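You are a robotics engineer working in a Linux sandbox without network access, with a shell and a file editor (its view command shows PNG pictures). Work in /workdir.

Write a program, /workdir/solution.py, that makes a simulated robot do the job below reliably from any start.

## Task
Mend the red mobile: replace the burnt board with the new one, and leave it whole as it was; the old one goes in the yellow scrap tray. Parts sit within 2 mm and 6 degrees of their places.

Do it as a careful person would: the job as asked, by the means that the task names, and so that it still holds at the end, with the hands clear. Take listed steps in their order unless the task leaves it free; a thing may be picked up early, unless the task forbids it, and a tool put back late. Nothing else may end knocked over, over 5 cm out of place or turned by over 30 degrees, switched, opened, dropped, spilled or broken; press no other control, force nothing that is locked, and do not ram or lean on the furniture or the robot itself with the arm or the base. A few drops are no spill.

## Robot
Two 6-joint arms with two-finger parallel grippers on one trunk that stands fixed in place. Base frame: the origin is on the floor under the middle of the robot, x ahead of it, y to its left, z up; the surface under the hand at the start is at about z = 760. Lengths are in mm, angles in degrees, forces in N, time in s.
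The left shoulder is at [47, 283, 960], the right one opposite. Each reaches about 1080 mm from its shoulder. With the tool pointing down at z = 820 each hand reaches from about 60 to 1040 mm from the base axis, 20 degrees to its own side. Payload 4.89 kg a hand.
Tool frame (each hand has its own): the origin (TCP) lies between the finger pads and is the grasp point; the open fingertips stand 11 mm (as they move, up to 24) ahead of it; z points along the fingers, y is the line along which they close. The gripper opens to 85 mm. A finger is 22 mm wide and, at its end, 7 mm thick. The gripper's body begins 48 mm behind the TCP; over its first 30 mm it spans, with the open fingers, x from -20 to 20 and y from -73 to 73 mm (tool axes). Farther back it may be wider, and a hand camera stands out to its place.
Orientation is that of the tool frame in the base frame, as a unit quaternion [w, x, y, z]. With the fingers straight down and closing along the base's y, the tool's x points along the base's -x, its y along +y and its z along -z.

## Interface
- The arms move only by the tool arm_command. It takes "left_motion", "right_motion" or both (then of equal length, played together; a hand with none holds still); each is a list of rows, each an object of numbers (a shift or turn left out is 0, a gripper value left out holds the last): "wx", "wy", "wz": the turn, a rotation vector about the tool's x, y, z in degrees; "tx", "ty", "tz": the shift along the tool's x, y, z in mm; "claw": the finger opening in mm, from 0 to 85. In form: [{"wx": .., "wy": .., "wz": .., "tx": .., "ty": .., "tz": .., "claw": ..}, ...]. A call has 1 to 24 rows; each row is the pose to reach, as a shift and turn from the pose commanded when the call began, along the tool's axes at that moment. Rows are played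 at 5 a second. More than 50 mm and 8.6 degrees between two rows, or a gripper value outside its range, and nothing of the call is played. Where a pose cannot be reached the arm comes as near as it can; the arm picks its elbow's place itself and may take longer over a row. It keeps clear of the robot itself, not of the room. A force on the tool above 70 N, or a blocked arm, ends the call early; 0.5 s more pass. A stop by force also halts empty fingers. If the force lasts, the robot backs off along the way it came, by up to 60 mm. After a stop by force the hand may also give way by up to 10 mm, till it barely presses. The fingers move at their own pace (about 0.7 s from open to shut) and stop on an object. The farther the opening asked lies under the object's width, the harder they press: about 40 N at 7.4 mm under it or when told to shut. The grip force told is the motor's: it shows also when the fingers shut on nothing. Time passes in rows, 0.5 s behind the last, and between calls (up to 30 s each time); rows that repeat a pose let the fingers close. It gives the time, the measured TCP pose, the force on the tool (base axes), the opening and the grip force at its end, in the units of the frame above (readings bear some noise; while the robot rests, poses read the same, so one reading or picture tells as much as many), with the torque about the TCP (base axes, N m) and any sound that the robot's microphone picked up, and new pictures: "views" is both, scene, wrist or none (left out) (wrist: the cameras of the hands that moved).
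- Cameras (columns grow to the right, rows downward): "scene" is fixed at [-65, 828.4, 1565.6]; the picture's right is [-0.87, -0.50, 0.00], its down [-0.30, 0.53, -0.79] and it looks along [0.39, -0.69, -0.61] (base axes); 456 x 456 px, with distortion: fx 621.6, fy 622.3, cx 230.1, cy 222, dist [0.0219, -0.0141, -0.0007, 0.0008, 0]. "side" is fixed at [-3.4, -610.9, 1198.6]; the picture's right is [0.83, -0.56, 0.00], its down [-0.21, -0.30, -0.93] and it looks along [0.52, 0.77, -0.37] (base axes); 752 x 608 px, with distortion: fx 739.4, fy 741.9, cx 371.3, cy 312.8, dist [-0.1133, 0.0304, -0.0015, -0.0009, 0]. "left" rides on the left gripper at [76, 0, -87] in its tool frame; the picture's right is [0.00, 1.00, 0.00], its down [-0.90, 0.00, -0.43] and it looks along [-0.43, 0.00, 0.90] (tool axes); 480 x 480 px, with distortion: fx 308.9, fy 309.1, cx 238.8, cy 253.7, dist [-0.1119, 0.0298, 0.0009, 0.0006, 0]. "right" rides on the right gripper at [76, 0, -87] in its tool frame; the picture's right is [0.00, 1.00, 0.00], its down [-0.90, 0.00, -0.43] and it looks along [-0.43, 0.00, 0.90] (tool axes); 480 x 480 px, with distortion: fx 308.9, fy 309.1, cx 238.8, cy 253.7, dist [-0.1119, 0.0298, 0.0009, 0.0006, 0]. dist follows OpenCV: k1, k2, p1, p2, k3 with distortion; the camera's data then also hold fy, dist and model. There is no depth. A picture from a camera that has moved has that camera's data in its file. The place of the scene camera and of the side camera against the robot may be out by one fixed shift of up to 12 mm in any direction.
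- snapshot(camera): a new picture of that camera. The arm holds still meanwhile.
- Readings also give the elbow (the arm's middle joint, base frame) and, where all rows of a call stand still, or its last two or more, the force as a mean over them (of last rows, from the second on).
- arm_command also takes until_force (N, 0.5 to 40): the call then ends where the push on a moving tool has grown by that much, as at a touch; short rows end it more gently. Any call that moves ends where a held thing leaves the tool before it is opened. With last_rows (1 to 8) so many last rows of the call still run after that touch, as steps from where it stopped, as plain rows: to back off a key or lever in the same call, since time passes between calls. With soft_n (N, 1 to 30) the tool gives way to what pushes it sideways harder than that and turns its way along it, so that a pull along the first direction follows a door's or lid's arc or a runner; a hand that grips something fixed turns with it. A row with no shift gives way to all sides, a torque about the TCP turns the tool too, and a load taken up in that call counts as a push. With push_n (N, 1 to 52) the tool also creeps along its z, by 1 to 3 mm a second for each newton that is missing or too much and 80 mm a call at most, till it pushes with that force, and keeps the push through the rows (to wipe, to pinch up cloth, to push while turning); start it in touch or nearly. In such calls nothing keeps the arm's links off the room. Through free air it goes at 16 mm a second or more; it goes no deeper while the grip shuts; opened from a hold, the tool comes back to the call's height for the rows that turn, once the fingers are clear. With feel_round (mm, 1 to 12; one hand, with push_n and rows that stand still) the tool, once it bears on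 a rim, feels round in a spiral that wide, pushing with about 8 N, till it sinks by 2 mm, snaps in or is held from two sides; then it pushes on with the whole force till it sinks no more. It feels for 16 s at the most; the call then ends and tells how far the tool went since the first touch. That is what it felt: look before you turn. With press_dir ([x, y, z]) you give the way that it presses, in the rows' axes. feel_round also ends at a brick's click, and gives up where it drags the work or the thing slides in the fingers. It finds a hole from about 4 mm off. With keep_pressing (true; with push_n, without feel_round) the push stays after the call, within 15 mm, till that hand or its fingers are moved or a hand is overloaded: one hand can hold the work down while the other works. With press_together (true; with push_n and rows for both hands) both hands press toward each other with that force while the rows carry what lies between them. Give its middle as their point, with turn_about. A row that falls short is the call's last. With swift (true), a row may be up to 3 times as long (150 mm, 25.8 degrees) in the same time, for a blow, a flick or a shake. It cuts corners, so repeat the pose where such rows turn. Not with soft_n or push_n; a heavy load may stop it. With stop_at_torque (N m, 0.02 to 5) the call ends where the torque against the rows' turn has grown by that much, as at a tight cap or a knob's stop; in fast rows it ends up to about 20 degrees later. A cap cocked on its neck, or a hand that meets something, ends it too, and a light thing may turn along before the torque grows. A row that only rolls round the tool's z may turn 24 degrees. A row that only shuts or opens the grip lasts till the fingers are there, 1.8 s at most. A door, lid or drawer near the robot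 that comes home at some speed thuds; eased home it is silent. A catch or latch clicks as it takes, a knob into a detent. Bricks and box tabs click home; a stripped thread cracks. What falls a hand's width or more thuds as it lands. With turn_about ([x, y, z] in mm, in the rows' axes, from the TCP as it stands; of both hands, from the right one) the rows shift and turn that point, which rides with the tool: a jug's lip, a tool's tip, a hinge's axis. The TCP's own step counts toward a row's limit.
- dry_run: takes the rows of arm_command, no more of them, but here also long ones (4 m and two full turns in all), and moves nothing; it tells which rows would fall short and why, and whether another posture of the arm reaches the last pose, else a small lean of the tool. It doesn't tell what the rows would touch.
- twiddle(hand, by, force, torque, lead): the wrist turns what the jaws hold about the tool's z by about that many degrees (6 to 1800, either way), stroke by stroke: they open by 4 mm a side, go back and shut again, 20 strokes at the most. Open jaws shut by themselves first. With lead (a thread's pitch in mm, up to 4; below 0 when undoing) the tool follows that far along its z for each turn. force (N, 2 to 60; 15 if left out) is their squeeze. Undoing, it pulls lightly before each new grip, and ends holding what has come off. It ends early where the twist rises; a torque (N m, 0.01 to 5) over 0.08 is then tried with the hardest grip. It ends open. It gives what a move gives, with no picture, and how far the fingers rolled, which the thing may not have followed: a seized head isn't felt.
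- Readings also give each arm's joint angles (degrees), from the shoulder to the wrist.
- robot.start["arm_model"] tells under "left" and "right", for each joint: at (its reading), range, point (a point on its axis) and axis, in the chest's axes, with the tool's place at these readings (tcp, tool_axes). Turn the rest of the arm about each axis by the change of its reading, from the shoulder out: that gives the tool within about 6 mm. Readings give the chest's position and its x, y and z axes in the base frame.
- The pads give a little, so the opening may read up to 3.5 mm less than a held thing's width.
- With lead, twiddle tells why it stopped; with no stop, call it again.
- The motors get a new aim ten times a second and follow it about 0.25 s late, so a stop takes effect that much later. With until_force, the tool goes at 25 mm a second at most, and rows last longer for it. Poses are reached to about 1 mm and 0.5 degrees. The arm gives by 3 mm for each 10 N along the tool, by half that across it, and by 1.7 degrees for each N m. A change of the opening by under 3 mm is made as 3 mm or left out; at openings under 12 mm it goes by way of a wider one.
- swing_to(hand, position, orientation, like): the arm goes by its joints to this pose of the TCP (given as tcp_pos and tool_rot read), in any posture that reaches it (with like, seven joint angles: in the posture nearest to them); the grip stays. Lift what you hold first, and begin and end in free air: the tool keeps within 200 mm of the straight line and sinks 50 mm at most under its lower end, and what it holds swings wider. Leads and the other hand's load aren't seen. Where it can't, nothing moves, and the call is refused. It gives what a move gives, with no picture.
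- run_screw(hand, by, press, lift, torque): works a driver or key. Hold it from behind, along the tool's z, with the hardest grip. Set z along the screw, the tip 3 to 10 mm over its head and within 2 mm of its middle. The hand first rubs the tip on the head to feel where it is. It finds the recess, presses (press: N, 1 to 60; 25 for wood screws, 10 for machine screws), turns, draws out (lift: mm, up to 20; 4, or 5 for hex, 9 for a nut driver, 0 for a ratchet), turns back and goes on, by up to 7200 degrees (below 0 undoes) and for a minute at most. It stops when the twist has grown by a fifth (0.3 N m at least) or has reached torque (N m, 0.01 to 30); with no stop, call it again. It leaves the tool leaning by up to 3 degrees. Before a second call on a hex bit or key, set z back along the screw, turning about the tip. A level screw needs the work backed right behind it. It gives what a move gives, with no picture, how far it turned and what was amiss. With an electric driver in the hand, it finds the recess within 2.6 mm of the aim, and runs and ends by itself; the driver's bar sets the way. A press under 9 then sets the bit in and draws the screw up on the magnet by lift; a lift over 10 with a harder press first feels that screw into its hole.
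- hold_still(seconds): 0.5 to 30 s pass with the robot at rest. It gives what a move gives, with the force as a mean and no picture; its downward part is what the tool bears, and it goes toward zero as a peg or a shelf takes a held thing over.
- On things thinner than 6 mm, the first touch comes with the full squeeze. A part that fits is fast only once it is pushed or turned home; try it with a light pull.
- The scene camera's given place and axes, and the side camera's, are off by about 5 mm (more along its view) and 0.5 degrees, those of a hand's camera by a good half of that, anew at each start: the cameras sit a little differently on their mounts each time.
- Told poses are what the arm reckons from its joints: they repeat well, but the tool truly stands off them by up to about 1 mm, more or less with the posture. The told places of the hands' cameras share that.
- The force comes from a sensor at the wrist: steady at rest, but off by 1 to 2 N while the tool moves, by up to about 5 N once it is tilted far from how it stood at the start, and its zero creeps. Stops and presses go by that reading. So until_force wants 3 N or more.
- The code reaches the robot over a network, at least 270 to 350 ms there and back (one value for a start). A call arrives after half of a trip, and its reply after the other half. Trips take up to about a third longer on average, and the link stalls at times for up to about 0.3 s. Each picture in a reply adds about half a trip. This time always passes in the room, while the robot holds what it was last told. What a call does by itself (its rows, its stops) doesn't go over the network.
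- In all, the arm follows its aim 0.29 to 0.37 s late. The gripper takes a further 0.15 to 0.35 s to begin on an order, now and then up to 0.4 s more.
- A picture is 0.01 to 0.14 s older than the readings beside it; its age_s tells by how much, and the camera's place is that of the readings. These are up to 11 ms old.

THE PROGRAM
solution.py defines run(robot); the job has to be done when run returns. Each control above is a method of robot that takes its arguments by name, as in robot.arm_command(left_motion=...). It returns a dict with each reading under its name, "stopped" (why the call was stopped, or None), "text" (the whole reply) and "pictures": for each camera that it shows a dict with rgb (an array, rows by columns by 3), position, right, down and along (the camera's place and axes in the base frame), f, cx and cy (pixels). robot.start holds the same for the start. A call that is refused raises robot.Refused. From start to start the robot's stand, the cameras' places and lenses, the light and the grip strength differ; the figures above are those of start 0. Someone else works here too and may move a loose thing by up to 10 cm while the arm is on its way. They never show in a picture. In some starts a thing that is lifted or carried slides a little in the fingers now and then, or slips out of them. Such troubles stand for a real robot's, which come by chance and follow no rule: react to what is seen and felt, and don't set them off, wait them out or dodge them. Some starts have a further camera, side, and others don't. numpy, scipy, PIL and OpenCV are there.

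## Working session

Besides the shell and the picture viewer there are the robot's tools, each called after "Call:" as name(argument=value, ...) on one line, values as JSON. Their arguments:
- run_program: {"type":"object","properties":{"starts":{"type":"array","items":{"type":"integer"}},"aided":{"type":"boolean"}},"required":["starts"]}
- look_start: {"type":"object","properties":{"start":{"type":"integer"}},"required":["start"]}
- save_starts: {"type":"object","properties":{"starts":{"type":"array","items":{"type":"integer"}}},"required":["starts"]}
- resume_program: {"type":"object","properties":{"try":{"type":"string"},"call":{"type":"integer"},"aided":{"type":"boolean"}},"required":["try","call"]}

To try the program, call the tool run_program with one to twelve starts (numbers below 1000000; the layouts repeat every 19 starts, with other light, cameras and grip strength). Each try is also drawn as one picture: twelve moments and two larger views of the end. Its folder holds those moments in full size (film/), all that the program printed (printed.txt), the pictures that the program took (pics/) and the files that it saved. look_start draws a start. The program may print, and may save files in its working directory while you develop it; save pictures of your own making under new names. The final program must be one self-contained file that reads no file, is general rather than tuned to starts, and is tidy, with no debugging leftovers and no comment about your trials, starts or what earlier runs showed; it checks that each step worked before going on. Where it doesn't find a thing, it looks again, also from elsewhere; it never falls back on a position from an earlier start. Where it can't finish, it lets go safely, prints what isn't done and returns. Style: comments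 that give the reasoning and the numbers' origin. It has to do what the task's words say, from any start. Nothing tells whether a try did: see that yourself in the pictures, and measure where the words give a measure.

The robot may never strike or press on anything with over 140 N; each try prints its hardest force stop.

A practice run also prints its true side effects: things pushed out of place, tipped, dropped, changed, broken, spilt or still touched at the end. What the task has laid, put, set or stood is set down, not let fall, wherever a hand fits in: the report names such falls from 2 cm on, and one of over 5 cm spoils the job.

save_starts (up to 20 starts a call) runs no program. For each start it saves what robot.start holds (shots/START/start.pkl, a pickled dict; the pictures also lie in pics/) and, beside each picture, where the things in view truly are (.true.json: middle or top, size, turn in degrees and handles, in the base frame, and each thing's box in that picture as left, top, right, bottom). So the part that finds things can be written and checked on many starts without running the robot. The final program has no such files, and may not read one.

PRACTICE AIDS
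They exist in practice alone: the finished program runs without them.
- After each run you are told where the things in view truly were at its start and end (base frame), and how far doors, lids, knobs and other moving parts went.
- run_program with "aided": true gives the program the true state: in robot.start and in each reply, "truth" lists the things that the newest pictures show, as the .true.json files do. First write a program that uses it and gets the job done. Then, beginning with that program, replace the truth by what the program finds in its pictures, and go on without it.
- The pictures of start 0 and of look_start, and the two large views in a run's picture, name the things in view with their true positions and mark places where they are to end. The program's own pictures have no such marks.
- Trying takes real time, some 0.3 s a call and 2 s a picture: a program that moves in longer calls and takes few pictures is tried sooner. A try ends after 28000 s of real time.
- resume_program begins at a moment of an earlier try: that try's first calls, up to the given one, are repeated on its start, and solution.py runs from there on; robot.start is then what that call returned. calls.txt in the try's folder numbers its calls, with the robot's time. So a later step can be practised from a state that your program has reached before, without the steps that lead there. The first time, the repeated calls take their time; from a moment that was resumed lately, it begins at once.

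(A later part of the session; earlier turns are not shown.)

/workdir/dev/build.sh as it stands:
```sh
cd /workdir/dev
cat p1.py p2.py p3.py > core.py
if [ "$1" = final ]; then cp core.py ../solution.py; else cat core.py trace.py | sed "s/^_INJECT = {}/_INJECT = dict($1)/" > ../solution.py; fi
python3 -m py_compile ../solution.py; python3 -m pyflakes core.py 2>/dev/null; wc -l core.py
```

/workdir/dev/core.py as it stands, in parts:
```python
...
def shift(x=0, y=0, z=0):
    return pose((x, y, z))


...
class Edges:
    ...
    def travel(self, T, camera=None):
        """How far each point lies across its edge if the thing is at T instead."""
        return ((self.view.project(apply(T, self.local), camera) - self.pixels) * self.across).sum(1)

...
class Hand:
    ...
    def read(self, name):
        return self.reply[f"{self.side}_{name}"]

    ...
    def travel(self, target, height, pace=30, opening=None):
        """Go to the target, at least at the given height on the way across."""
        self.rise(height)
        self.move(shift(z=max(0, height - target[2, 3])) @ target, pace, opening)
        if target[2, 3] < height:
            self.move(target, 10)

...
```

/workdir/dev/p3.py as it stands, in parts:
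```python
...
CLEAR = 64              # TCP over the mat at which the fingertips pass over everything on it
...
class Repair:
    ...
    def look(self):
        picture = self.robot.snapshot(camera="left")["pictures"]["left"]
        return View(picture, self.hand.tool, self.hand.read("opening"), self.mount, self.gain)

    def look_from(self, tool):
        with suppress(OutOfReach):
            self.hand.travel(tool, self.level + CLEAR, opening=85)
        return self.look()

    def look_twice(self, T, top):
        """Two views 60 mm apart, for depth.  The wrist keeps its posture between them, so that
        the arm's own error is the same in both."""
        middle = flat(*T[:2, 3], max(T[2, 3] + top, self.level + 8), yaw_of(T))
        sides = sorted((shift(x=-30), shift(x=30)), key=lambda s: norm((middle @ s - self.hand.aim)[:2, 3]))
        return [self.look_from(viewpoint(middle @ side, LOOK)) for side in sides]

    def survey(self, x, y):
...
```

```bash
cd /workdir; cat dev/p1.py
```

```text
"""Replace the burnt board of the red mobile with the new one.

The left hand does all the work and sees by its own camera.  Cover, aerial clip and battery
come off and are laid on the mat, the burnt board goes into the scrap tray, and the new board,
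battery, clip and cover go in.  Things are found by their colours and then measured by fitting
their edges.  The pockets are tighter than the arm is exact, so the last millimetre is felt.

Lengths are in mm, angles in degrees, forces in N; a pose is a 4 x 4 matrix.
"""
import math
from contextlib import suppress
from dataclasses import dataclass, replace

import cv2
import numpy as np
from numpy.linalg import inv, norm
from scipy.optimize import least_squares
from scipy.spatial.transform import Rotation


# ---------------------------------------------------------------------------------- geometry

def pose(place=(0, 0, 0), axes=np.eye(3)):
    T = np.eye(4)
    T[:3, :3], T[:3, 3] = axes, place
    return T


def shift(x=0, y=0, z=0):
    return pose((x, y, z))


def turn(x=0, y=0, z=0):
    return pose(axes=Rotation.from_rotvec([x, y, z], degrees=True).as_matrix())


def step(six):
    """The pose for a shift and a rotation vector; steps() is its inverse."""
    return shift(*six[:3]) @ turn(*six[3:])


def steps(T):
    return np.r_[T[:3, 3], Rotation.from_matrix(T[:3, :3]).as_rotvec(degrees=True)]


def apply(T, points):
    return np.asarray(points, float) @ T[:3, :3].T + T[:3, 3]


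def flat(x, y, z, yaw):
    return shift(x, y, z) @ turn(z=yaw)


def yaw_of(T):
    return math.degrees(math.atan2(-T[0, 1], T[1, 1]))


def tilt_of(T):
    return math.degrees(math.acos(np.clip(T[2, 2], -1, 1)))


def pierces(eye, points, T, low, high):
    """Whether the line of sight to each point runs through the box low..high of frame T."""
    eye = apply(inv(T), eye)
    rays = apply(inv(T), points) - eye + 1e-9
    a, b = (low - eye) / rays, (high - eye) / rays
    enter, leave = np.minimum(a, b).max(-1), np.maximum(a, b).min(-1)
    return (enter < leave) & (enter < 1) & (leave > 0)


# The tool over a thing: fingers down, closing along the thing's x, camera on its +y side.
OVER = turn(z=-90) @ turn(y=180)


def finger_reach(opening):
    """How far the fingertips stand ahead of the TCP: the fingers swing forward as they close.
    The values are heights at which the tips touch a flat surface."""
    return np.interp(opening, [14, 25, 38, 47, 60, 85], [24.2, 24.0, 22.8, 21.4, 18.9, 10.8])


# ------------------------------------------------------------------------------- the things
# Each thing has its frame in the middle of its underside, z up, y toward the loudspeaker end
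# of the mobile.  The sizes are the things' own, measured by triangulation with the hand camera.

# Colours as the camera shows them once it is balanced on the mat.
MAT_RGB = (110, 130, 138)
PALETTE = [("mat", MAT_RGB), ("mat", (78, 92, 98)), ("blue", (66, 78, 105)),
           ("red", (173, 60, 60)), ("orange", (205, 127, 55)), ("orange", (150, 88, 42)),
           ("yellow", (210, 167, 50)), ("yellow", (158, 124, 38)),
           ("white", (213, 209, 200)), ("white", (160, 154, 145)),
           ("green", (54, 107, 66)), ("green", (105, 160, 118)),
           ("dark", (56, 54, 54)), ("dark", (87, 78, 57)), ("dark", (70, 50, 40))]

# Mixes of red, green and blue that are higher inside an edge than outside it.
LIGHT, WARM, RED, GOLD = (0.33, 0.34, 0.33), (0.5, 0.5, -1), (1, -1, 0), (0, 1, 0)
DARK, COOL, UNRED = (-0.33, -0.34, -0.33), (-0.5, -1, 1), (-1, 1, 0)


def edge_table(xy, normals, z, mix, wall):
    """One row for each edge point: place (3), outward normal (3), mix (3), height of the
    wall under the edge."""
    ones = np.ones((len(xy), 1))
    return np.c_[xy, z * ones, normals, 0 * ones, mix * ones, wall * ones]


def rectangle(x0, x1, y0, y1, z, mix, wall=0, corner=1, gap=2.5, sides=(0, 1, 2, 3)):
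    """Edge points on the sides (-x, +x, -y, +y) of a level rectangle."""
    def spaced(a, b):
        return np.linspace(a + corner, b - corner, max(2, round((b - a - 2 * corner) / gap)))
    lines = [([(x0, y) for y in spaced(y0, y1)], (-1, 0)), ([(x1, y) for y in spaced(y0, y1)], (1, 0)),
             ([(x, y0) for x in spaced(x0, x1)], (0, -1)), ([(x, y1) for x in spaced(x0, x1)], (0, 1))]
    return np.vstack([edge_table(xy, [normal] * len(xy), z, mix, wall)
                      for xy, normal in (lines[side] for side in sides)])


def arc(x, y, radius, z, mix, wall=0, start=0, sweep=360, count=16):
    angles = np.radians(start + sweep * (np.arange(count) + 0.5) / count)
    normals = np.c_[np.cos(angles), np.sin(angles)]
    return edge_table((x, y) + radius * normals, normals, z, mix, wall)


def moved(edges, y, z):
    return edges + np.r_[0, y, z, np.zeros(7)]


@dataclass(frozen=True)
class Grip:
    width: float
    tips: float             # the fingertips' height over the part's underside
    x: float = 0            # where on the part
    y: float = 0
    endwise: bool = False   # the fingers close along the part's y instead of its x
    upright: bool = False   # the hand leans only as far as it must to lay the pads on the part
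    lean: float = 90        # the most that the part may lean

    def tool(self, T):
        """The tool's pose on a part at T; endwise, the way round that the wrist reaches."""
        yaw = math.copysign(90, 45 - yaw_of(T)) if self.endwise else 0
        base = T @ shift(self.x, self.y) @ turn(z=yaw)
        if self.upright:
            base = base @ turn(x=-math.degrees(math.atan2(base[2, 1], base[2, 2])))
        return base @ shift(z=self.tips + finger_reach(self.width)) @ OVER


@dataclass(frozen=True, eq=False)
class Thing:
    name: str
    size: tuple             # half width, half length, height
    patches: list           # seen from above, painted in order: x0, x1, y0, y1, colour, weight
    edges: np.ndarray = None
    seat: tuple = None      # y and z of its place in the holder's frame
    grips: tuple = ()       # the first for the work, the others to get it out of a tight spot
    snap_push: float = 0    # the most that a snap fit is pressed with; 0 if it lies loose
    marks: np.ndarray = None  # edges to go by in the hand, if the pads shade its outline
    # Its underside is carried this high over the mat: some 6 mm over what it has to pass, and
    # low enough that it takes no harm if it slips out.
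    carry: float = 37

    def box(self, T, margin=1.0):
        x, y, z = self.size
        return T, np.array([-x - margin, -y - margin, 0]), np.array([x + margin, y + margin, z])


# The grips are as deep as the rims round each pocket allow, since the last 2.5 mm of a
# fingertip are rounded and don't hold.  A board is taken by the block that stands on it:
# its own edges lie down in the shell.
BOARD_GRIPS = Grip(28, 2.8, y=30.5), Grip(14.5, 3.3, y=30.2, endwise=True)
COVER_GRIPS = Grip(47, 2.6), Grip(47, 7), Grip(47, 4, y=35), Grip(47, 4, y=-35)
BATTERY_GRIPS = Grip(34, 2), Grip(53, 1.5, endwise=True)
# The fingers are wider than the clip: leaning with it, they would dig a corner in beside it.
CLIP_GRIPS = (Grip(33, 1.5, y=2, lean=9), Grip(33, 1.5, upright=True),
              *(Grip(13.6, 1.5, x=x, endwise=True, upright=True) for x in (0, -16, 16)))
SHIELD_EDGES = np.vstack([rectangle(-6.55, 6.55, -31, -10.9, 2.45, LIGHT),
                          rectangle(-6.55, 6.55, -6, 14.1, 2.45, LIGHT)])
SHIELD_PATCHES = [(-6.5, 6.5, -31, -11, "white", 0.17), (-6.5, 6.5, -6, 14, "white", 0.17)]

COVER = Thing(
    "cover", (23.25, 55.9, 11.4),
    [(-30, 30, -63, 63, "red", -0.5), (-23, 23, -56, 56, "red", 0.85), (8, 14, 40, 46, "dark", 0.15)],
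    np.vstack([rectangle(-23.25, 23.25, -55.9, 55.9, 11.4, RED, 11, corner=9),
               arc(11.07, 43.14, 4.3, 11.4, UNRED)]
              + [arc(15.25 * sx, 47.9 * sy, 8, 11.4, RED, 11, start, 90, 4)
                 for sx, sy, start in ((1, 1, 0), (-1, 1, 90), (-1, -1, 180), (1, -1, 270))]),
    seat=(0, 20.2), grips=COVER_GRIPS, snap_push=36)
CLIP = Thing(
    "aerial clip", (16.42, 6.7, 6.15),
    [(-22, 22, -13, 13, "orange", -0.6), (-16.5, 16.5, -7, 7, "orange", 1)],
    rectangle(-16.42, 16.42, -6.7, 7.1, 6.15, RED, gap=1.5),
    seat=(18, 23.8), grips=CLIP_GRIPS, snap_push=26, carry=33,
    marks=np.vstack([rectangle(3.03 * i - 0.76, 3.03 * i + 0.76, -4.55, 4.55, 6.15, GOLD, corner=0.6, gap=3)
                     for i in range(-4, 5)]))
BATTERY = Thing(
    "battery", (16.9, 26.42, 5.75),
    [(-23, 23, -32, 32, "white", -0.5), (-17, 17, -26.5, 22, "white", 0.7), (-17, 17, 22, 26.5, "yellow", 0.3)],
    np.vstack([rectangle(-16.9, 16.9, -26.42, 21.8, 5.75, LIGHT, 5.5, sides=(0, 1, 2)),
               rectangle(-16.9, 16.9, -26.42, 21.8, 5.75, (0, 0, 1), sides=(3,)),
               rectangle(-16.9, 16.9, 21.8, 26.42, 5.75, WARM, 5.5, sides=(0, 1, 3))]),
    seat=(-20, 22.05), grips=BATTERY_GRIPS)
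BURNT_BOARD = Thing(
    "burnt board", (19, 39, 7.6),
    [(-19, 19, -39, 39, "dark", 0.4), (-14, 14, 23, 37, "dark", 0.26)] + SHIELD_PATCHES,
    SHIELD_EDGES, seat=(-12, 20), grips=BOARD_GRIPS)
NEW_BOARD = Thing(
    "new board", (19, 39, 7.6),
    [(-25, 25, -45, 45, "green", -0.3), (-19, 19, -39, 39, "green", 0.45), (-14, 14, 23, 37, "white", 0.21)]
    + SHIELD_PATCHES,
    np.vstack([SHIELD_EDGES, rectangle(-13.83, 13.83, 22.95, 37.45, 7.6, LIGHT, 6)]),
    seat=(-12, 20), grips=BOARD_GRIPS)
TRAY = Thing(
    "scrap tray", (60, 75, 18), [(-69, 69, -84, 84, "yellow", -0.6), (-60, 60, -75, 75, "yellow", 1)])

# The blue holder with its brass jaws and clamp knob; the mobile's shell is fast in it.
HOLDER_EDGES = np.vstack([
    rectangle(-39.75, 39.75, -79.9, 79.9, 15.9, COOL, 16, gap=5),
    rectangle(25.3, 29.9, -16.9, 16.9, 19, WARM, 3), rectangle(-29.9, -25.3, -16.9, 16.9, 19, WARM, 3),
    rectangle(-13.4, 13.4, 57.9, 62.5, 19, WARM, 3), rectangle(-13.4, 13.4, -62.5, -57.9, 19, WARM, 3)])
HOLDER_PATCHES = [(-47, 47, -87, 87, "blue", -0.3), (-40, 40, -80, 80, "blue", 0.6), (-30, 30, -63, 63, "blue", 0),
                  (-5, 5, -97, -86, "yellow", 0.1)]
PHONE = Thing(
    "mobile", (39.75, 79.9, 19),
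    HOLDER_PATCHES + [(-13, 13, 58, 62.5, "yellow", 0.1), (-15, -1, 34, 48, "white", 0.2)],
    np.vstack([HOLDER_EDGES, arc(-8.06, 41.15, 7.53, 24.25, LIGHT, 1), arc(-8.06, 41.15, 5, 24.25, DARK)]))
CLOSED_PHONE = replace(
    PHONE, patches=HOLDER_PATCHES + [(-23, 23, -56, 56, "red", 0.3)],
    edges=np.vstack([HOLDER_EDGES, moved(COVER.edges, *COVER.seat)]))
SHELL_BOX = np.array([-24, -56.5, 16]), np.array([24, 56.5, 22])


# ----------------------------------------------------------------------------------- seeing

# A fit's share of edge points on edges: about 0.9 for the right thing, else 0.5 at the most.
GOOD_FIT, SURE_FIT = 0.6, 0.8
# A colour match's score: about 0.8 for the right thing, less in glare, 0.45 at most for others.
GOOD_MATCH, SURE_MATCH = 0.5, 0.62


def linear(rgb):
    """Undo the camera's gamma: a blurred edge is symmetric only in linear light.  The scale
    keeps steps near mid grey the size that they have in the picture."""
    return (np.asarray(rgb, np.float32) / 128) ** 2.2 * (128 / 2.2)


def hues(light):
    """Red share, green share and log brightness, each over its spread within one surface."""
    rgb = np.maximum(light, 0.05) ** (1 / 2.2)
    total = rgb.sum(-1)
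    return np.stack([rgb[..., 0] / total / 0.02, rgb[..., 1] / total / 0.02, np.log(total) / 0.25], -1)


def colour_maps(light):
    """For each colour name, where the picture is nearest to that colour."""
    seen = hues(light)
    nearest = np.argmin([((seen - hues(linear(rgb))) ** 2).sum(-1) for _, rgb in PALETTE], 0)
    names = np.array([name for name, _ in PALETTE])[nearest]
    return {name: names == name for name, _ in PALETTE}


class View:
    """A picture of the hand camera, with the tool's pose and opening at that moment."""

    def __init__(self, picture, tool, opening, mount, gain):
        self.light = linear(picture["rgb"]) * np.float32(gain)
        u, _, vt = np.linalg.svd(np.array([picture["right"], picture["down"], picture["along"]]).T)
        self.told = pose(picture["position"], u @ vt)
        self.camera = self.told @ mount
        self.focal = np.array([picture["f"], picture["fy"]])
        self.centre = np.array([picture["cx"], picture["cy"]])
        self.dist = picture["dist"]
        self.tool = tool
        # What the hand hides: the gripper's body, and on each side a fingertip and its links.
        half, tip = opening / 2, finger_reach(opening)
        self.screens = [(tool, np.array([-40, -80, -120]), np.array([28, 80, -46]))]
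        for side in (tool, tool @ turn(z=180)):
            self.screens += [(side, np.array([-12, half + 0.6, tip - 40]), np.array([12, half + 9, tip + 0.8])),
                             (side, np.array([-21, half - 1, -70]), np.array([21, 80, tip - 33]))]

    def project(self, points, camera=None):
        local = apply(inv(self.camera if camera is None else camera), points)
        x, y = (np.clip(local[..., i] / np.maximum(local[..., 2], 1), -1.5, 1.5) for i in (0, 1))
        k1, k2, p1, p2, k3 = self.dist
        r2 = x * x + y * y
        scale = 1 + r2 * (k1 + r2 * (k2 + r2 * k3))
        return np.stack([x * scale + 2 * p1 * x * y + p2 * (r2 + 2 * x * x),
                         y * scale + 2 * p2 * x * y + p1 * (r2 + 2 * y * y)], -1) * self.focal + self.centre

    def shows(self, points, screens=()):
        pixels = self.project(points)
        shown = ((pixels > 4) & (pixels < np.array(self.light.shape[1::-1]) - 5)).all(-1)
        for screen in [*self.screens, *screens]:
            shown &= ~pierces(self.camera[:3, 3], points, *screen)
        return shown

    def sample(self, pixels):
        grid = pixels.reshape(len(pixels), -1, 2).astype(np.float32)
        values = cv2.remap(self.light, grid, None, cv2.INTER_CUBIC, borderMode=cv2.BORDER_REPLICATE)
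        return values.reshape(*pixels.shape[:-1], 3)


class Plan:
    """The level plane at height z as seen from straight above, sorted by colour."""
    CELL = 1.5

    def __init__(self, view, middle, reach, z):
        along = np.arange(-reach, reach, self.CELL)
        x, y = np.meshgrid(middle[0] + along, middle[1] + along)
        self.points = np.stack([x, y, np.full(x.shape, z)], -1)
        self.shown = view.shows(self.points)
        self.light = cv2.GaussianBlur(view.sample(view.project(self.points)), (3, 3), 0.6)
        self.colours = {name: where & self.shown for name, where in colour_maps(self.light).items()}

    def match(self, thing, handicap, usual_yaw):
        """The place (score, x, y, yaw) where the thing's patches fit best; a perfect match
        scores 1.  Of two directions that look alike, the one nearer the usual yaw wins."""
        reach = math.ceil(max(math.hypot(x, y) for p in thing.patches for x in p[:2] for y in p[2:4]) / self.CELL)
        x, y = np.meshgrid(*[np.arange(-reach, reach + 1) * self.CELL] * 2)
        best, best_yaw = np.full(self.shown.shape, -1.0), np.zeros(self.shown.shape)
        # The holder looks much the same from either end, but only a part that falls may spin round.
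        for off in range(-180, 180, 6) if thing.grips else range(-84, 85, 6):
            c, s = math.cos(math.radians(usual_yaw + off)), math.sin(math.radians(usual_yaw + off))
            u, v = c * x + s * y, c * y - s * x
            painted = np.full(x.shape, -1)
            for i, (x0, x1, y0, y1, _, _) in enumerate(thing.patches):
                painted[(u >= x0) & (u < x1) & (v >= y0) & (v < y1)] = i
            kernels = {}
            for i, (*_, colour, weight) in enumerate(thing.patches):
                kernels[colour] = kernels.get(colour, 0) + (painted == i) * weight / (painted == i).sum()
            score = sum(cv2.filter2D(self.colours[colour].astype(np.float32), -1, kernel.astype(np.float32),
                                     borderType=cv2.BORDER_CONSTANT) for colour, kernel in kernels.items())
            score -= 0.04 * abs(off) / 180
            best_yaw[score > best] = usual_yaw + off
            best = np.maximum(best, score)
        best -= handicap
        cell = np.unravel_index(best.argmax(), best.shape)
        return best[cell], *self.points[cell][:2], best_yaw[cell]


class Edges:
    """What a view shows across each edge point of a thing at pose T, up to span pixels off."""

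    def __init__(self, view, edges, T, screens, span):
        points, outward, up = apply(T, edges[:, :3]), edges[:, 3:6] @ T[:3, :3].T, T[:3, 2]
        pixels = view.project(points)
        along = view.project(points + 0.1 * np.cross(up, outward)) - pixels
        along /= norm(along, axis=1, keepdims=True) + 1e-9
        across = along[:, ::-1] * (1, -1)
        across *= np.sign(((view.project(points + 0.1 * outward) - pixels) * across).sum(1))[:, None]
        # Where the wall under an edge faces the camera, the edge parts the lit top from that
        # wall; a wall under 3 pixels wide runs together with its edge and would bias it.
        wall = ((view.project(points - up * edges[:, 9:]) - pixels) * across).sum(1)
        mix = np.where(wall[:, None] > 2.5, LIGHT, edges[:, 6:9])
        use = view.shows(points, screens) & ((wall < 0.8) | (wall > 3))
        offsets = np.arange(-span - 1.5, span + 1.6, 0.5)
        strips = view.sample(pixels[:, None, None] + across[:, None, None] * offsets[:, None, None]
                             + along[:, None, None] * np.array([[-1], [0], [1]])).mean(2)
        profile = cv2.GaussianBlur(np.einsum("nsc,nc->ns", strips, mix), (7, 1), 1.0)[use]
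        self.view, self.local, self.pixels, self.across = view, edges[use, :3], pixels[use], across[use]
        self.slope, self.offsets = profile[:, :-2] - profile[:, 2:], offsets[1:-1]
        # The steepest fall, placed between the samples by a parabola.  Grain stays under 1.5.
        k = self.slope[:, 2:-2].argmax(1) + 2
        a, b, c = (self.slope[np.arange(len(k)), k + i] for i in (-1, 0, 1))
        self.found = (b >= a) & (b >= c) & (b > 1.5)
        self.offset = self.offsets[k] + 0.25 * (a - c) / np.minimum(a - 2 * b + c, -1e-6)

    def travel(self, T, camera=None):
        """How far each point lies across its edge if the thing is at T instead."""
        return ((self.view.project(apply(T, self.local), camera) - self.pixels) * self.across).sum(1)

    def misfit(self, T, camera=None):
        """Residuals for least squares; those well over 0.4 pixels count as strays."""
        miss = (self.travel(T, camera) - self.offset)[self.found] / 0.4
        return 0.4 * np.sign(miss) * np.sqrt(np.log1p(miss ** 2))

    def share(self):
        """The share of the points that lie on edges.  The arm's play shifts one picture against
        the next by up to a pixel, which is allowed for."""
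        near = self.found & (abs(self.offset) < 1.4)
        drift = np.linalg.lstsq(self.across[near], self.offset[near], rcond=None)[0].clip(-0.7, 0.7)
        return np.mean(self.found & (abs(self.offset - self.across @ drift) < 0.7))

    def support(self, T, changes):
        """For each small change of T, how much edge lies under the points."""
        rates = np.array([self.travel(T @ step(d)) for d in 0.1 * np.eye(6)]) / 0.1
        strength = self.slope.clip(0) / self.slope.max(1, keepdims=True).clip(3)
        cells = np.rint((changes @ rates - self.offsets[0]) * 2).astype(int).clip(0, len(self.offsets) - 1)
        return strength[np.arange(len(strength)), cells].sum(1)


def fit(edges, views, guess, spread, screens=()):
    """Fit a thing's edges to the views.  spread is how far off the guess may be along and about
    the thing's axes.  Gives the pose and the share of the edge points that lie on edges."""
    spread, random = np.array(spread, float), np.random.default_rng(0)

    def look(change, span):
        return [Edges(view, edges, guess @ step(change), screens, span) for view in views]

    # A random search, drawn ever tighter round the best so far, keeps clear of false edges.
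    seen, change = look(np.zeros(6), 24), np.zeros(6)
    if sum(len(e.local) for e in seen) < 15:
        return guess, 0.0
    for scale in (1, 0.5, 0.25, 0.1):
        tries = np.vstack([change, change + random.normal(size=(1500, 6)) * spread * scale])
        scores = sum(e.support(guess, tries) for e in seen) - 0.5 * ((tries / spread) ** 2).sum(1)
        change = tries[scores.argmax()]
    for span in (3, 2, 1.5):
        seen = look(change, span)
        change = least_squares(
            lambda d: np.concatenate([e.misfit(guess @ step(d)) for e in seen] + [d / spread * 0.5]),
            change, method="lm", xtol=1e-4, ftol=1e-4).x
    shares = [e.share() for e in look(change, 2) if len(e.local) >= 15]
    return guess @ step(change), min(shares, default=0.0)


def best_fit(edges, views, guesses, spread, screens=()):
    """Fit from one guess after the other, until a fit leaves no doubt; gives the best."""
    best = guesses[0], 0.0
    for guess in guesses:
        if best[1] < SURE_FIT:
            best = max(best, fit(edges, views, guess, spread, screens), key=lambda found: found[1])
    return best
```

```bash
cd /workdir; ls; ls runs 2>/dev/null | tail -8; cat dev/trace.py; cat dev/summ.py
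```

```text
__pycache__
dev
m_scene.png
pics
runs
shots
solution.py
start0
z.png
z2.png
032_start140
032_start141
033_start141
034_start137
034_start139
034_start141
034_start142
034_start143


# ==== development harness (not part of the final program)
_INJECT = {}
import pickle, functools, time as _time, traceback
np.set_printoptions(suppress=True, precision=2, linewidth=200)
_S = dict(n=0, calls=0, known={}, depth=0, t=0, log=open('trace.txt', 'w'))
_TN = {'cover': 'battery cover', 'aerial clip': 'aerial clip', 'battery': 'small battery', 'burnt board': 'burnt board', 'new board': 'new board', 'scrap tray': 'scrap tray', 'mobile': 'keypad shell'}
def _say(*a):
    print('%3d %5.1f' % (_S['calls'], _S['t']), '  ' * _S['depth'], *a, file=_S['log'], flush=True)
def _fmt(a):
    if isinstance(a, Thing): return a.name
    if isinstance(a, Grip): return 'G(%g %g x%g y%g%s%s)' % (a.width, a.tips, a.x, a.y, ' end' * a.endwise, ' up' * a.upright)
    if isinstance(a, np.ndarray) and a.shape == (4, 4): return '[%.1f %.1f %.1f y%.1f t%.1f]' % (*a[:3, 3], yaw_of(a), tilt_of(a))
    if isinstance(a, View): return 'v%d' % a.n
    if isinstance(a, (list, tuple)): return '(' + ' '.join(_fmt(x) for x in a) + ')'
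    if isinstance(a, (float, np.floating)): return '%.2f' % a
    return str(a)
def _wrap(cls, name, enter=True):
    f = getattr(cls, name)
    @functools.wraps(f)
    def g(self, *a, **k):
        if enter: _say('>', name, _fmt(a)); _S['depth'] += 1
        try:
            r = f(self, *a, **k)
        except Trouble as e:
            if enter: _S['depth'] -= 1
            if not getattr(e, 'told', 0): _say('TROUBLE', name, e); e.told = 1
            raise
        if enter: _S['depth'] -= 1
        if r is not None or not enter: _say('<', name, '' if enter else _fmt(a), '=', _fmt(r))
        return r
    setattr(cls, name, g)
for _n in dir(Repair):
    if _n in ('search', 'locate', 'free_place', 'calibrate', 'probe', 'pick', 'take', 'set_down', 'let_go', 'is_seated', 'is_in_tray', 'lay_aside', 'scrap', 'put_in', 'snap', 'view_phone', 'drag', 'turn_over', 'nudge', 'tidy', 'free_up'): _wrap(Repair, _n)
    if _n in ('spot', 'measure'): _wrap(Repair, _n, False)
_init = Repair.__init__
def _init2(self, robot):
    _init(self, robot); _S['R'] = self
Repair.__init__ = _init2
_cal = Repair.calibrate
def _calibrate(self):
    _cal(self); _say('mount', steps(self.mount), 'level %.2f' % self.level, 'phone', _fmt(self.phone), 'gain', self.gain)
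Repair.calibrate = _calibrate
_fit = fit
def fit(edges, views, guess, spread, screens=()):
    T, share = _fit(edges, views, guess, spread, screens)
    if tuple(spread) != (4, 4, 5, 6, 7, 4): _say('   fit n%d' % len(edges), _fmt(views), 'q %.2f' % share, steps(inv(guess) @ T), '->', _fmt(T))
    return T, share
_look = Repair.look
def _look2(self):
    v = _look(self); _S['n'] += 1; v.n = _S['n']
    pickle.dump(dict(pic=_S['pic'], tool=self.hand.tool, opening=self.hand.read('opening'), mount=self.mount, gain=self.gain, known=dict(_S['known']), level=self.level, phone=self.phone), open('v%03d.pkl' % v.n, 'wb'))
    return v
Repair.look = _look2
class _Robot:
    def __init__(s, r): s.r = r; s.start = r.start; s.Refused = r.Refused; s.note(r.start)
    def note(s, r):
        for t in r.get('truth') or []:
            if t['name'] in _TN.values() and 'centre' in t:
                o = _S['known'].get(t['name'])
                if o is None or any(o[k] != t[k] for k in ('centre', 'yaw', 'tilt')):
                    _say('      TRUTH', t['name'], t['centre'], t['yaw'] + 90, t['tilt'], t['foot_top_z'])
                _S['known'][t['name']] = t
    def snapshot(s, **k):
        r = s.r.snapshot(**k); _S['calls'] += 1; _S['pic'] = r['pictures'][k['camera']]; s.note(r); return r
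    def arm_command(s, **k):
        R = _S.get('R'); rows = k.get('left_motion')
        if 'drop' in _INJECT and R and R.held and len(k) == 1 and rows and np.hypot(rows[-1]['tx'], rows[-1]['ty']) > 15:
            key = (R.held.name, NEW_BOARD in R.inside)
            if key not in _S['dropped'] and R.held.name in _INJECT.get('only', R.held.name) and _S['rng'].random() < _INJECT['drop']:
                f = _S['rng'].uniform(*_INJECT.get('f', (0.05, 0.8)))
                if NEW_BOARD in R.inside or R.held is NEW_BOARD: f = 1 - f
                n = len(rows); part = [{a: b * f * min(1, (i + 1) / n) for a, b in rows[-1].items()} for i in range(n)]
                r = s.r.arm_command(left_motion=part)
                w = R.grip.width
                s.r.arm_command(left_motion=[dict(claw=w + 6.)]); r = dict(s.r.arm_command(left_motion=[dict(claw=w - 8.)])); _S['calls'] += 3
                _say('INJECT drop', R.held.name, '%.2f' % f, r['left_tcp_pos'], r['left_opening'])
                _S['dropped'].add(key)
                r['stopped'] = 'the held thing left the tool'
                return r
            _S['dropped'].add(key)
        r = s.r.arm_command(**k); _S['calls'] += 1; _S['t'] = r['time_s']
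        rows = k.get('left_motion')
        if rows and (len(k) > 1 or r['stopped'] or 'heard' in r or (len(rows) == 1)):
            _say('      .', {a: round(float(b), 1) for a, b in k.items() if a != 'left_motion'}, r['left_tcp_pos'], 'F', r['left_force'], 'op', r['left_opening'], 'g', r['left_gripper_force'], (r['stopped'] or '')[:70], r.get('heard', ''))
        return r
_run = run
def run(robot):
    _S['rng'] = np.random.default_rng(int(np.asarray(robot.start['pictures']['left']['rgb']).sum()) + _INJECT.get('seed', 0)); _S['dropped'] = set()
    try: _run(_Robot(robot))
    except Exception: print(traceback.format_exc()[-1200:])
    print('calls', _S['calls'], 'time', _S['t'], 'pics', _S['n'])
if 'shake' in _INJECT:
    def _shake(key, T):
        if key in _S.setdefault('shaken', set()): return np.eye(4)
        _S['shaken'].add(key)
        r = _S['rng']
        if r.random() > _INJECT['shake']: return np.eye(4)
        a, d, w = r.uniform(0, 6.28), r.choice([6, 15, 40, 70, 100]), r.uniform(-20, 20)
        dx, dy = min(d * np.cos(a), 25), d * np.sin(a)
        _say('SHAKE', key, '%.0f %.0f yaw %.0f' % (dx, dy, w))
        c = shift(*T[:2, 3]); return shift(dx, dy) @ c @ turn(z=w) @ inv(c)
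    def _after(name, g):
        f = getattr(Repair, name)
        def h(self, *a):
            _S.setdefault('stack', []).append(name)
            try: r = f(self, *a)
            finally: _S['stack'].pop()
            return g(self, r, *a)
        setattr(Repair, name, h)
    def _loc(self, T, part):
        if _S['stack'][-1:] != ['take']: return T
        if part in self.inside: D = _shake(('out', part.name), self.phone); self.phone = D @ self.phone
        else: D = _shake(('lying', part.name), T); self.lying[part] = D @ self.lying[part]
        return D @ T
    def _pick(self, r, part):
        if _S['stack'][-1:] == ['put_in']: self.phone = _shake(('in', part.name), self.phone) @ self.phone
    def _search(self, T, thing, last):
        if thing is TRAY and _S['stack'][-1:] == ['scrap']: return _shake('tray', T) @ T
        return T
    def _find(self, r): self.phone = _shake('first', self.phone) @ self.phone
    for _n in ('take', 'put_in', 'scrap', 'is_in_tray'): _after(_n, lambda self, r, *a: r)
    _after('locate', _loc); _after('pick', _pick); _after('search', _search); _after('find_phone', _find)
import sys,glob,re
for d in sorted(glob.glob('/workdir/runs/%s_start*'%sys.argv[1]),key=lambda s:int(s.split('start')[1])):
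    t=open(d+'/trace.txt').read().splitlines(); p=open(d+'/printed.txt').read().strip().splitlines()
    q=[float(m.group(1)) for l in t for m in [re.search(r' q (\d\.\d\d)',l)] if m]
    g=[float(m.group(1)) for l in t for m in [re.search(r' g (\d+\.\d)',l)] if m]
    print(d.split('/')[-1],p[-2][:60],'|',p[-1],'| grip %.0f'%max(g),'| low q',sorted(q)[:4])
    for l in t:
        if 'TROUBLE' in l: print('     ',re.sub(r'  +',' ',l)[:150])
```

```bash
cd /workdir; grep -v "   fit\|TRUTH" runs/034_start142/trace.txt | sed 's/  */ /g' | cut -c1-170 | tail -70 | head -50; ls runs/034_start142; tail -30 runs/034_start142/calls.txt | cut -c1-200
```

```text
372 690.7 > let_go ()
373 694.7 . {} [282.9, -174.5, 866.1] F [0.0, 0.2, -0.1] op 85.1 g 0.1 
373 694.7 > put_in (cover)
373 694.7 > view_phone (0)
377 700.4 < view_phone = (v115 v116)
377 700.4 > pick (cover)
377 700.4 > take (cover G(47 2.6 x0 y0))
377 700.4 > locate (cover)
381 707.7 < measure (cover (v117 v118) [274.2 -164.2 765.8 y100.8 t0.0]) = None
381 707.7 > search (cover [274.2 -164.2 765.8 y100.8 t0.0])
383 713.7 < spot (v119 cover 100.82 (0 8 16 24)) = (0.19 [266.5 -106.2 773.7 y100.8 t0.0])
385 717.7 < spot (v120 cover 100.82 (0 8 16 24)) = (0.18 [267.1 -106.6 773.7 y100.8 t0.0])
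387 722.1 < spot (v121 cover 100.82 (0 8 16 24)) = (0.18 [267.2 -108.0 773.7 y100.8 t0.0])
389 726.7 < spot (v122 cover 100.82 (0 8 16 24)) = (0.17 [267.2 -108.0 773.7 y100.8 t0.0])
391 730.6 < spot (v123 cover 100.82 (0 8 16 24)) = (0.17 [269.6 -104.5 765.7 y100.8 t0.0])
393 734.5 < spot (v124 cover 100.82 (0 8 16 24)) = (0.18 [264.8 -108.4 781.7 y100.8 t0.0])
393 734.5 TROUBLE search the cover isn't to be seen
393 734.5 > let_go ()
394 738.4 . {} [284.2, -172.3, 866.5] F [-0.2, -0.1, -0.2] op 85.1 g 0.2 
394 738.4 > put_in (cover)
394 738.4 > view_phone (0)
398 744.0 < view_phone = (v125 v126)
398 744.0 > pick (cover)
398 744.0 > take (cover G(47 2.6 x0 y0))
398 744.0 > locate (cover)
402 751.2 < measure (cover (v127 v128) [274.2 -164.2 765.8 y100.8 t0.0]) = None
402 751.2 > search (cover [274.2 -164.2 765.8 y100.8 t0.0])
404 756.7 < spot (v129 cover 100.82 (0 8 16 24)) = (0.18 [267.0 -108.5 773.7 y100.8 t0.0])
406 760.2 < spot (v130 cover 100.82 (0 8 16 24)) = (0.18 [268.9 -104.5 765.7 y100.8 t0.0])
408 764.0 < spot (v131 cover 100.82 (0 8 16 24)) = (0.18 [269.0 -104.4 765.7 y100.8 t0.0])
410 767.9 < spot (v132 cover 100.82 (0 8 16 24)) = (0.18 [268.9 -105.9 765.7 y100.8 t0.0])
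412 771.9 < spot (v133 cover 100.82 (0 8 16 24)) = (0.18 [268.9 -104.4 765.7 y100.8 t0.0])
414 775.9 < spot (v134 cover 100.82 (0 8 16 24)) = (0.18 [268.9 -104.4 765.7 y100.8 t0.0])
414 775.9 TROUBLE search the cover isn't to be seen
414 775.9 > let_go ()
415 779.7 . {} [283.9, -172.5, 865.9] F [0.4, -0.2, 0.8] op 85.1 g 0.1 
415 779.7 > put_in (cover)
415 779.7 > view_phone (0)
419 785.3 < view_phone = (v135 v136)
419 785.3 > pick (cover)
419 785.3 > take (cover G(47 2.6 x0 y0))
419 785.3 > locate (cover)
423 792.8 < measure (cover (v137 v138) [274.2 -164.2 765.8 y100.8 t0.0]) = None
423 792.8 > search (cover [274.2 -164.2 765.8 y100.8 t0.0])
425 799.3 < spot (v139 cover 100.82 (0 8 16 24)) = (0.18 [267.0 -108.2 773.7 y100.8 t0.0])
427 803.3 < spot (v140 cover 100.82 (0 8 16 24)) = (0.18 [263.1 -111.5 781.7 y100.8 t0.0])
429 807.4 < spot (v141 cover 100.82 (0 8 16 24)) = (0.18 [264.6 -110.0 781.7 y100.8 t0.0])
431 811.2 < spot (v142 cover 100.82 (0 8 16 24)) = (0.18 [264.6 -110.0 781.7 y100.8 t0.0])
433 815.2 < spot (v143 cover 100.82 (0 8 16 24)) = (0.18 [267.1 -105.1 773.7 y100.8 t0.0])
435 819.1 < spot (v144 cover 100.82 (0 8 16 24)) = (0.18 [264.6 -110.0 781.7 y100.8 t0.0])
calls.txt
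film
film.png
pics
printed.txt
solution.py
trace.txt
v001.pkl
v002.pkl
v003.pkl
v004.pkl
v005.pkl
v006.pkl
v007.pkl
v008.pkl
v009.pkl
v010.pkl
v011.pkl
v012.pkl
v013.pkl
v014.pkl
v015.pkl
v016.pkl
v017.pkl
v018.pkl
v019.pkl
v020.pkl
v021.pkl
v022.pkl
v023.pkl
v024.pkl
v025.pkl
v026.pkl
v027.pkl
v028.pkl
v029.pkl
v030.pkl
v031.pkl
v032.pkl
v033.pkl
v034.pkl
v035.pkl
v036.pkl
v037.pkl
v038.pkl
v039.pkl
v040.pkl
v041.pkl
v042.pkl
v043.pkl
v044.pkl
v045.pkl
v046.pkl
v047.pkl
v048.pkl
v049.pkl
v050.pkl
v051.pkl
v052.pkl
v053.pkl
v054.pkl
v055.pkl
v056.pkl
v057.pkl
v058.pkl
v059.pkl
v060.pkl
v061.pkl
v062.pkl
v063.pkl
v064.pkl
v065.pkl
v066.pkl
v067.pkl
v068.pkl
v069.pkl
v070.pkl
v071.pkl
v072.pkl
v073.pkl
v074.pkl
v075.pkl
v076.pkl
v077.pkl
v078.pkl
v079.pkl
v080.pkl
v081.pkl
v082.pkl
v083.pkl
v084.pkl
v085.pkl
v086.pkl
v087.pkl
v088.pkl
v089.pkl
v090.pkl
v091.pkl
v092.pkl
v093.pkl
v094.pkl
v095.pkl
v096.pkl
v097.pkl
v098.pkl
v099.pkl
v100.pkl
v101.pkl
v102.pkl
v103.pkl
v104.pkl
v105.pkl
v106.pkl
v107.pkl
v108.pkl
v109.pkl
v110.pkl
v111.pkl
v112.pkl
v113.pkl
v114.pkl
v115.pkl
v116.pkl
v117.pkl
v118.pkl
v119.pkl
v120.pkl
v121.pkl
v122.pkl
v123.pkl
v124.pkl
v125.pkl
v126.pkl
v127.pkl
v128.pkl
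v129.pkl
v130.pkl
v131.pkl
v132.pkl
v133.pkl
v134.pkl
v135.pkl
v136.pkl
v137.pkl
v138.pkl
v139.pkl
v140.pkl
v141.pkl
v142.pkl
v143.pkl
v144.pkl
v145.pkl
v146.pkl
v147.pkl
v148.pkl
v149.pkl
v150.pkl
v151.pkl
v152.pkl
v153.pkl
v154.pkl
429 807.7 s snapshot
430 811.2 s arm_command
431 811.6 s snapshot
432 815.2 s arm_command
433 815.6 s snapshot
434 819.1 s arm_command
435 819.5 s snapshot
436 823.0 s arm_command
437 826.4 s arm_command
438 826.8 s snapshot
439 828.6 s arm_command
440 829.0 s snapshot
441 833.5 s arm_command
442 833.9 s snapshot
443 835.7 s arm_command
444 836.3 s snapshot
445 841.7 s arm_command
446 842.0 s snapshot
447 845.5 s arm_command
448 845.9 s snapshot
449 849.3 s arm_command
450 849.7 s snapshot
451 853.0 s arm_command
452 853.5 s snapshot
453 857.3 s arm_command
454 857.8 s snapshot
455 861.3 s arm_command
456 861.7 s snapshot
457 865.2 s arm_command
458 866.5 s arm_command
```

```bash
cd /workdir; python3 - <<'E'
p='dev/p3.py'; s=open(p).read()
old='''    def look_from(self, tool):
        with suppress(OutOfReach):
            self.hand.travel(tool, self.level + CLEAR, opening=85)
        return self.look()
'''
new='''    def look_from(self, tool):
        """A view from this pose of the tool, or from as near to it as the arm gets."""
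        hand, height = self.hand, self.level + CLEAR
        try:
            hand.travel(tool, height, opening=85)
        except OutOfReach:
            # Near the trunk and the other arm the straight way may be barred: go by the mobile.
            hand.travel(shift(*(self.phone - hand.aim)[:2, 3]) @ hand.aim, height)
            with suppress(OutOfReach):
                hand.travel(tool, height)
        return self.look()
'''
assert old in s
open(p,'w').write(s.replace(old,new))
E
sh dev/build.sh 'shake=0.7'
```

```text
1000 core.py
```

Call:
run_program(starts=[142,138,136], aided=true)

```text
start 142: the program ran to its end; ended at 846 s after 450 calls; force stops 0; side effects: none; picture: runs/035_start142/film.png
truly, at the start (base frame, mm): new board middle [465.0, 165.0, 777.0], turned -90.0 degrees; keypad shell middle [455.0, -10.0, 787.0], turned -90.0 degrees; battery cover middle [455.0, -10.0, 792.0], turned -90.0 degrees; yellow scrap tray top [445.0, -215.0, 770.0], turned -90.0 degrees; suction cup middle [650.0, 290.0, 781.0], turned 90.0 degrees; sim card middle [780.0, -405.0, 762.0], turned 92.0 degrees; sim card middle [780.0, -426.0, 762.0], turned -177.0 degrees; cleaning brush middle [812.0, -267.0, 772.0], turned 63.0 degrees; volume key middle [763.0, -457.0, 763.0], turned 67.0 degrees; sim tray middle [787.0, -448.0, 765.0], turned 95.0 degrees; fingerprint sensor middle [811.0, -419.0, 763.0], turned 86.0 degrees; leaflet middle [645.0, 30.0, 893.0], turned -90.0 degrees; precision screwdriver middle [786.0, -227.0, 770.0], turned 61.0 degrees; repair mat middle [875.0, -325.0, 762.0], turned 90.0 degrees; speaker cover middle [847.0, -450.0, 763.0], turned 76.0 degrees; screwdriver swivel cap middle [816.0,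 -175.0, 770.0], turned to -0.0 degrees (shut 0.0, open 360.0)
truly, at the end (base frame, mm): new board middle [455.0, -22.0, 790.0], turned -90.0 degrees; keypad shell middle [455.0, -10.0, 787.0], turned -90.0 degrees; battery cover middle [455.0, -10.0, 792.0], turned -90.0 degrees; burnt board middle [444.0, -218.0, 774.0], turned -90.0 degrees; yellow scrap tray top [445.0, -215.0, 770.0], turned -90.0 degrees; scrap tray middle [445.0, -215.0, 775.0], turned -90.0 degrees; phone holder middle [455.0, -17.0, 775.0], turned -90.0 degrees; job board middle [405.0, -10.0, 766.0], turned -90.0 degrees; leaflet middle [645.0, 30.0, 893.0], turned -90.0 degrees; precision screwdriver middle [786.0, -227.0, 770.0], turned 61.0 degrees; screwdriver swivel cap middle [816.0, -175.0, 770.0], turned to -0.0 degrees (shut 0.0, open 360.0); cleaning brush middle [812.0, -267.0, 772.0], turned 63.0 degrees; inner frame middle [835.0, -108.0, 766.0], turned -1.0 degrees; sim card middle [780.0, -405.0, 762.0], turned 92.0 degrees; back cover middle [839.0, -105.0, 761.0], turned 1.0 degrees; sim card middle [780.0, -426.0, 762.0], turned -177.0 degrees
truly, parts that move: screwdriver swivel cap turns from 0 (shut) to 360 (open) degrees: -0 at the start, -0 to -0 on the way, -0 at the end
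Trouble: the mobile has moved.
Trouble: the aerial clip has moved.
Trouble: the new board has moved.
Trouble: the battery has moved.
Trouble: the aerial clip has moved.
Trouble: the mobile has moved.
Trouble: the cover has moved.
Trouble: the mobile has moved.
The mobile is mended.
calls 450 time 845.0 pics 135

start 138: the program ran to its end; ended at 663 s after 370 calls; force stops 0; side effects: none; picture: runs/035_start138/film.png
truly, at the start (base frame, mm): new board middle [415.0, 215.0, 777.0], turned -90.0 degrees; keypad shell middle [405.0, 40.0, 787.0], turned -90.0 degrees; battery cover middle [405.0, 40.0, 792.0], turned -90.0 degrees; yellow scrap tray top [395.0, -165.0, 770.0], turned -90.0 degrees; suction cup middle [600.0, 340.0, 781.0], turned 90.0 degrees; leaflet middle [595.0, 80.0, 893.0], turned -90.0 degrees; precision screwdriver middle [736.0, -178.0, 770.0], turned 60.0 degrees; cleaning brush middle [762.0, -217.0, 772.0], turned 63.0 degrees; scrap tray middle [395.0, -165.0, 775.0], turned -90.0 degrees; screwdriver swivel cap middle [766.0, -125.0, 770.0], turned to -0.0 degrees (shut 0.0, open 360.0); sim card middle [730.0, -355.0, 762.0], turned 92.0 degrees; sim card middle [730.0, -376.0, 762.0], turned -177.0 degrees; volume key middle [712.0, -408.0, 763.0], turned 67.0 degrees; inner frame middle [784.0, -58.0, 766.0], turned -1.0 degrees; sim tray middle [737.0, -399.0, 765.0], turned 95.0 degrees; repair mat middle [825.0, -275.0, 762.0], turned 90.0 degrees
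truly, at the end (base frame, mm): new board middle [405.0, 28.0, 790.0], turned -90.0 degrees; keypad shell middle [405.0, 40.0, 787.0], turned -90.0 degrees; battery cover middle [405.0, 40.0, 792.0], turned -90.0 degrees; burnt board middle [383.0, -177.0, 774.0], turned -90.0 degrees; yellow scrap tray top [395.0, -165.0, 770.0], turned -90.0 degrees; scrap tray middle [395.0, -165.0, 775.0], turned -90.0 degrees; phone holder middle [405.0, 33.0, 775.0], turned -90.0 degrees; job board middle [355.0, 40.0, 766.0], turned -90.0 degrees; leaflet middle [595.0, 80.0, 893.0], turned -90.0 degrees; precision screwdriver middle [736.0, -178.0, 770.0], turned 60.0 degrees; picture frame strut middle [425.0, -626.0, 798.0], turned to 0.0 degrees (shut -88.0, open 0.0); screwdriver swivel cap middle [766.0, -125.0, 770.0], turned to -0.0 degrees (shut 0.0, open 360.0); cleaning brush middle [762.0, -217.0, 772.0], turned 63.0 degrees; inner frame middle [784.0, -58.0, 766.0], turned -1.0 degrees; picture frame middle [503.0, -626.0, 818.0], turned 90.0 degrees; sim card middle [730.0, -355.0, 762.0], turned 92.0 degrees
truly, parts that move: screwdriver swivel cap turns from 0 (shut) to 360 (open) degrees: -0 at the start, -0 to -0 on the way, -0 at the end; picture frame strut turns from -88 (shut) to 0 (open) degrees: 0 at the start, 0 to 0 on the way, 0 at the end
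Trouble: the mobile has moved.
Trouble: the cover has moved.
Trouble: the aerial clip has moved.
Trouble: the mobile has moved.
Trouble: the cover has moved.
The mobile is mended.
calls 370 time 662.5 pics 104

start 136: the program ran to its end; ended at 844 s after 488 calls; force stops 0; side effects: none; picture: runs/035_start136/film.png
truly, at the start (base frame, mm): new board middle [415.0, 165.0, 777.0], turned -90.0 degrees; keypad shell middle [405.0, -10.0, 787.0], turned -90.0 degrees; battery cover middle [405.0, -10.0, 792.0], turned -90.0 degrees; yellow scrap tray top [395.0, -215.0, 770.0], turned -90.0 degrees; suction cup middle [600.0, 290.0, 781.0], turned 90.0 degrees; sim card middle [730.0, -405.0, 762.0], turned 92.0 degrees; cleaning brush middle [762.0, -267.0, 772.0], turned 63.0 degrees; sim card middle [730.0, -426.0, 762.0], turned -177.0 degrees; volume key middle [712.0, -458.0, 763.0], turned 67.0 degrees; sim tray middle [737.0, -449.0, 765.0], turned 95.0 degrees; leaflet middle [595.0, 30.0, 893.0], turned -90.0 degrees; precision screwdriver middle [736.0, -228.0, 770.0], turned 60.0 degrees; repair mat middle [825.0, -325.0, 762.0], turned 90.0 degrees; speaker cover middle [797.0, -450.0, 763.0], turned 76.0 degrees; screwdriver swivel cap middle [766.0, -175.0, 770.0], turned to -0.0 degrees (shut 0.0, open 360.0); warming plate middle [635.0, 550.0, 794.0], turned 90.0 degrees
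truly, at the end (base frame, mm): new board middle [405.0, -22.0, 790.0], turned -90.0 degrees; keypad shell middle [405.0, -10.0, 787.0], turned -90.0 degrees; battery cover middle [405.0, -10.0, 792.0], turned -90.0 degrees; burnt board middle [396.0, -216.0, 774.0], turned -90.0 degrees; yellow scrap tray top [395.0, -215.0, 770.0], turned -90.0 degrees; scrap tray middle [395.0, -215.0, 775.0], turned -90.0 degrees; phone holder middle [405.0, -18.0, 775.0], turned -90.0 degrees; job board middle [355.0, -10.0, 766.0], turned -90.0 degrees; leaflet middle [595.0, 30.0, 893.0], turned -90.0 degrees; picture frame strut middle [425.0, -676.0, 798.0], turned to 0.0 degrees (shut -88.0, open 0.0); picture frame middle [503.0, -676.0, 818.0], turned 90.0 degrees; precision screwdriver middle [736.0, -228.0, 770.0], turned 60.0 degrees; screwdriver swivel cap middle [766.0, -175.0, 770.0], turned to -0.0 degrees (shut 0.0, open 360.0); cleaning brush middle [762.0, -267.0, 772.0], turned 63.0 degrees; inner frame middle [784.0, -108.0, 766.0], turned -1.0 degrees; back cover middle [789.0, -105.0, 761.0], turned 0.0 degrees
truly, parts that move: screwdriver swivel cap turns from 0 (shut) to 360 (open) degrees: -0 at the start, -0 to -0 on the way, -0 at the end; picture frame strut turns from -88 (shut) to 0 (open) degrees: 0 at the start, 0 to 0 on the way, 0 at the end
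Trouble: the cover has moved.
Trouble: the aerial clip has moved.
Trouble: the battery has moved.
Trouble: the burnt board has moved.
Trouble: the new board has moved.
Trouble: the battery has moved.
Trouble: the mobile has moved.
Trouble: the mobile has moved.
Trouble: the cover has moved.
Trouble: the mobile has moved.
The mobile is mended.
calls 488 time 843.6 pics 147
```

```bash
cd /workdir; grep -n "SHAKE\|search (cover\|spot (v[0-9]* cover" runs/035_start142/trace.txt | sed 's/  */ /g' | cut -c1-150; python3 dev/summ.py 035 | grep start; du -sh runs; df -h /workdir | tail -1
```

```text
7: 6 15.9 SHAKE first 3 5 yaw 17
77: 58 123.6 SHAKE ('out', 'aerial clip') 3 70 yaw -4
124: 97 189.8 SHAKE ('out', 'battery') 4 -5 yaw -3
178:148 283.9 SHAKE ('lying', 'new board') -14 38 yaw -5
233:201 380.0 SHAKE ('lying', 'battery') 25 19 yaw 7
296:260 492.5 SHAKE ('lying', 'aerial clip') 16 -36 yaw 10
323:288 541.7 SHAKE ('in', 'aerial clip') 15 -1 yaw 3
393:352 652.6 SHAKE ('lying', 'cover') -71 -70 yaw 11
408:366 678.2 > search (cover [273.7 -164.9 765.7 y100.7 t0.0])
409:370 689.8 < spot (v112 cover 100.66 (0 8 16 24)) = (0.90 [345.5 -95.7 765.7 y88.7 t0.0])
419:383 717.1 SHAKE ('in', 'cover') 25 91 yaw -2
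035_start136 The mobile is mended. | calls 488 time 843.6 pics 147 | grip 36 | low q [0.02, 0.02, 0.03, 0.04]
035_start138 The mobile is mended. | calls 370 time 662.5 pics 104 | grip 29 | low q [0.0, 0.03, 0.03, 0.04]
035_start142 The mobile is mended. | calls 450 time 845.0 pics 135 | grip 28 | low q [0.0, 0.01, 0.02, 0.02]
7.2G	runs
/dev/vda        252G  8.7G   73G  11% /
```

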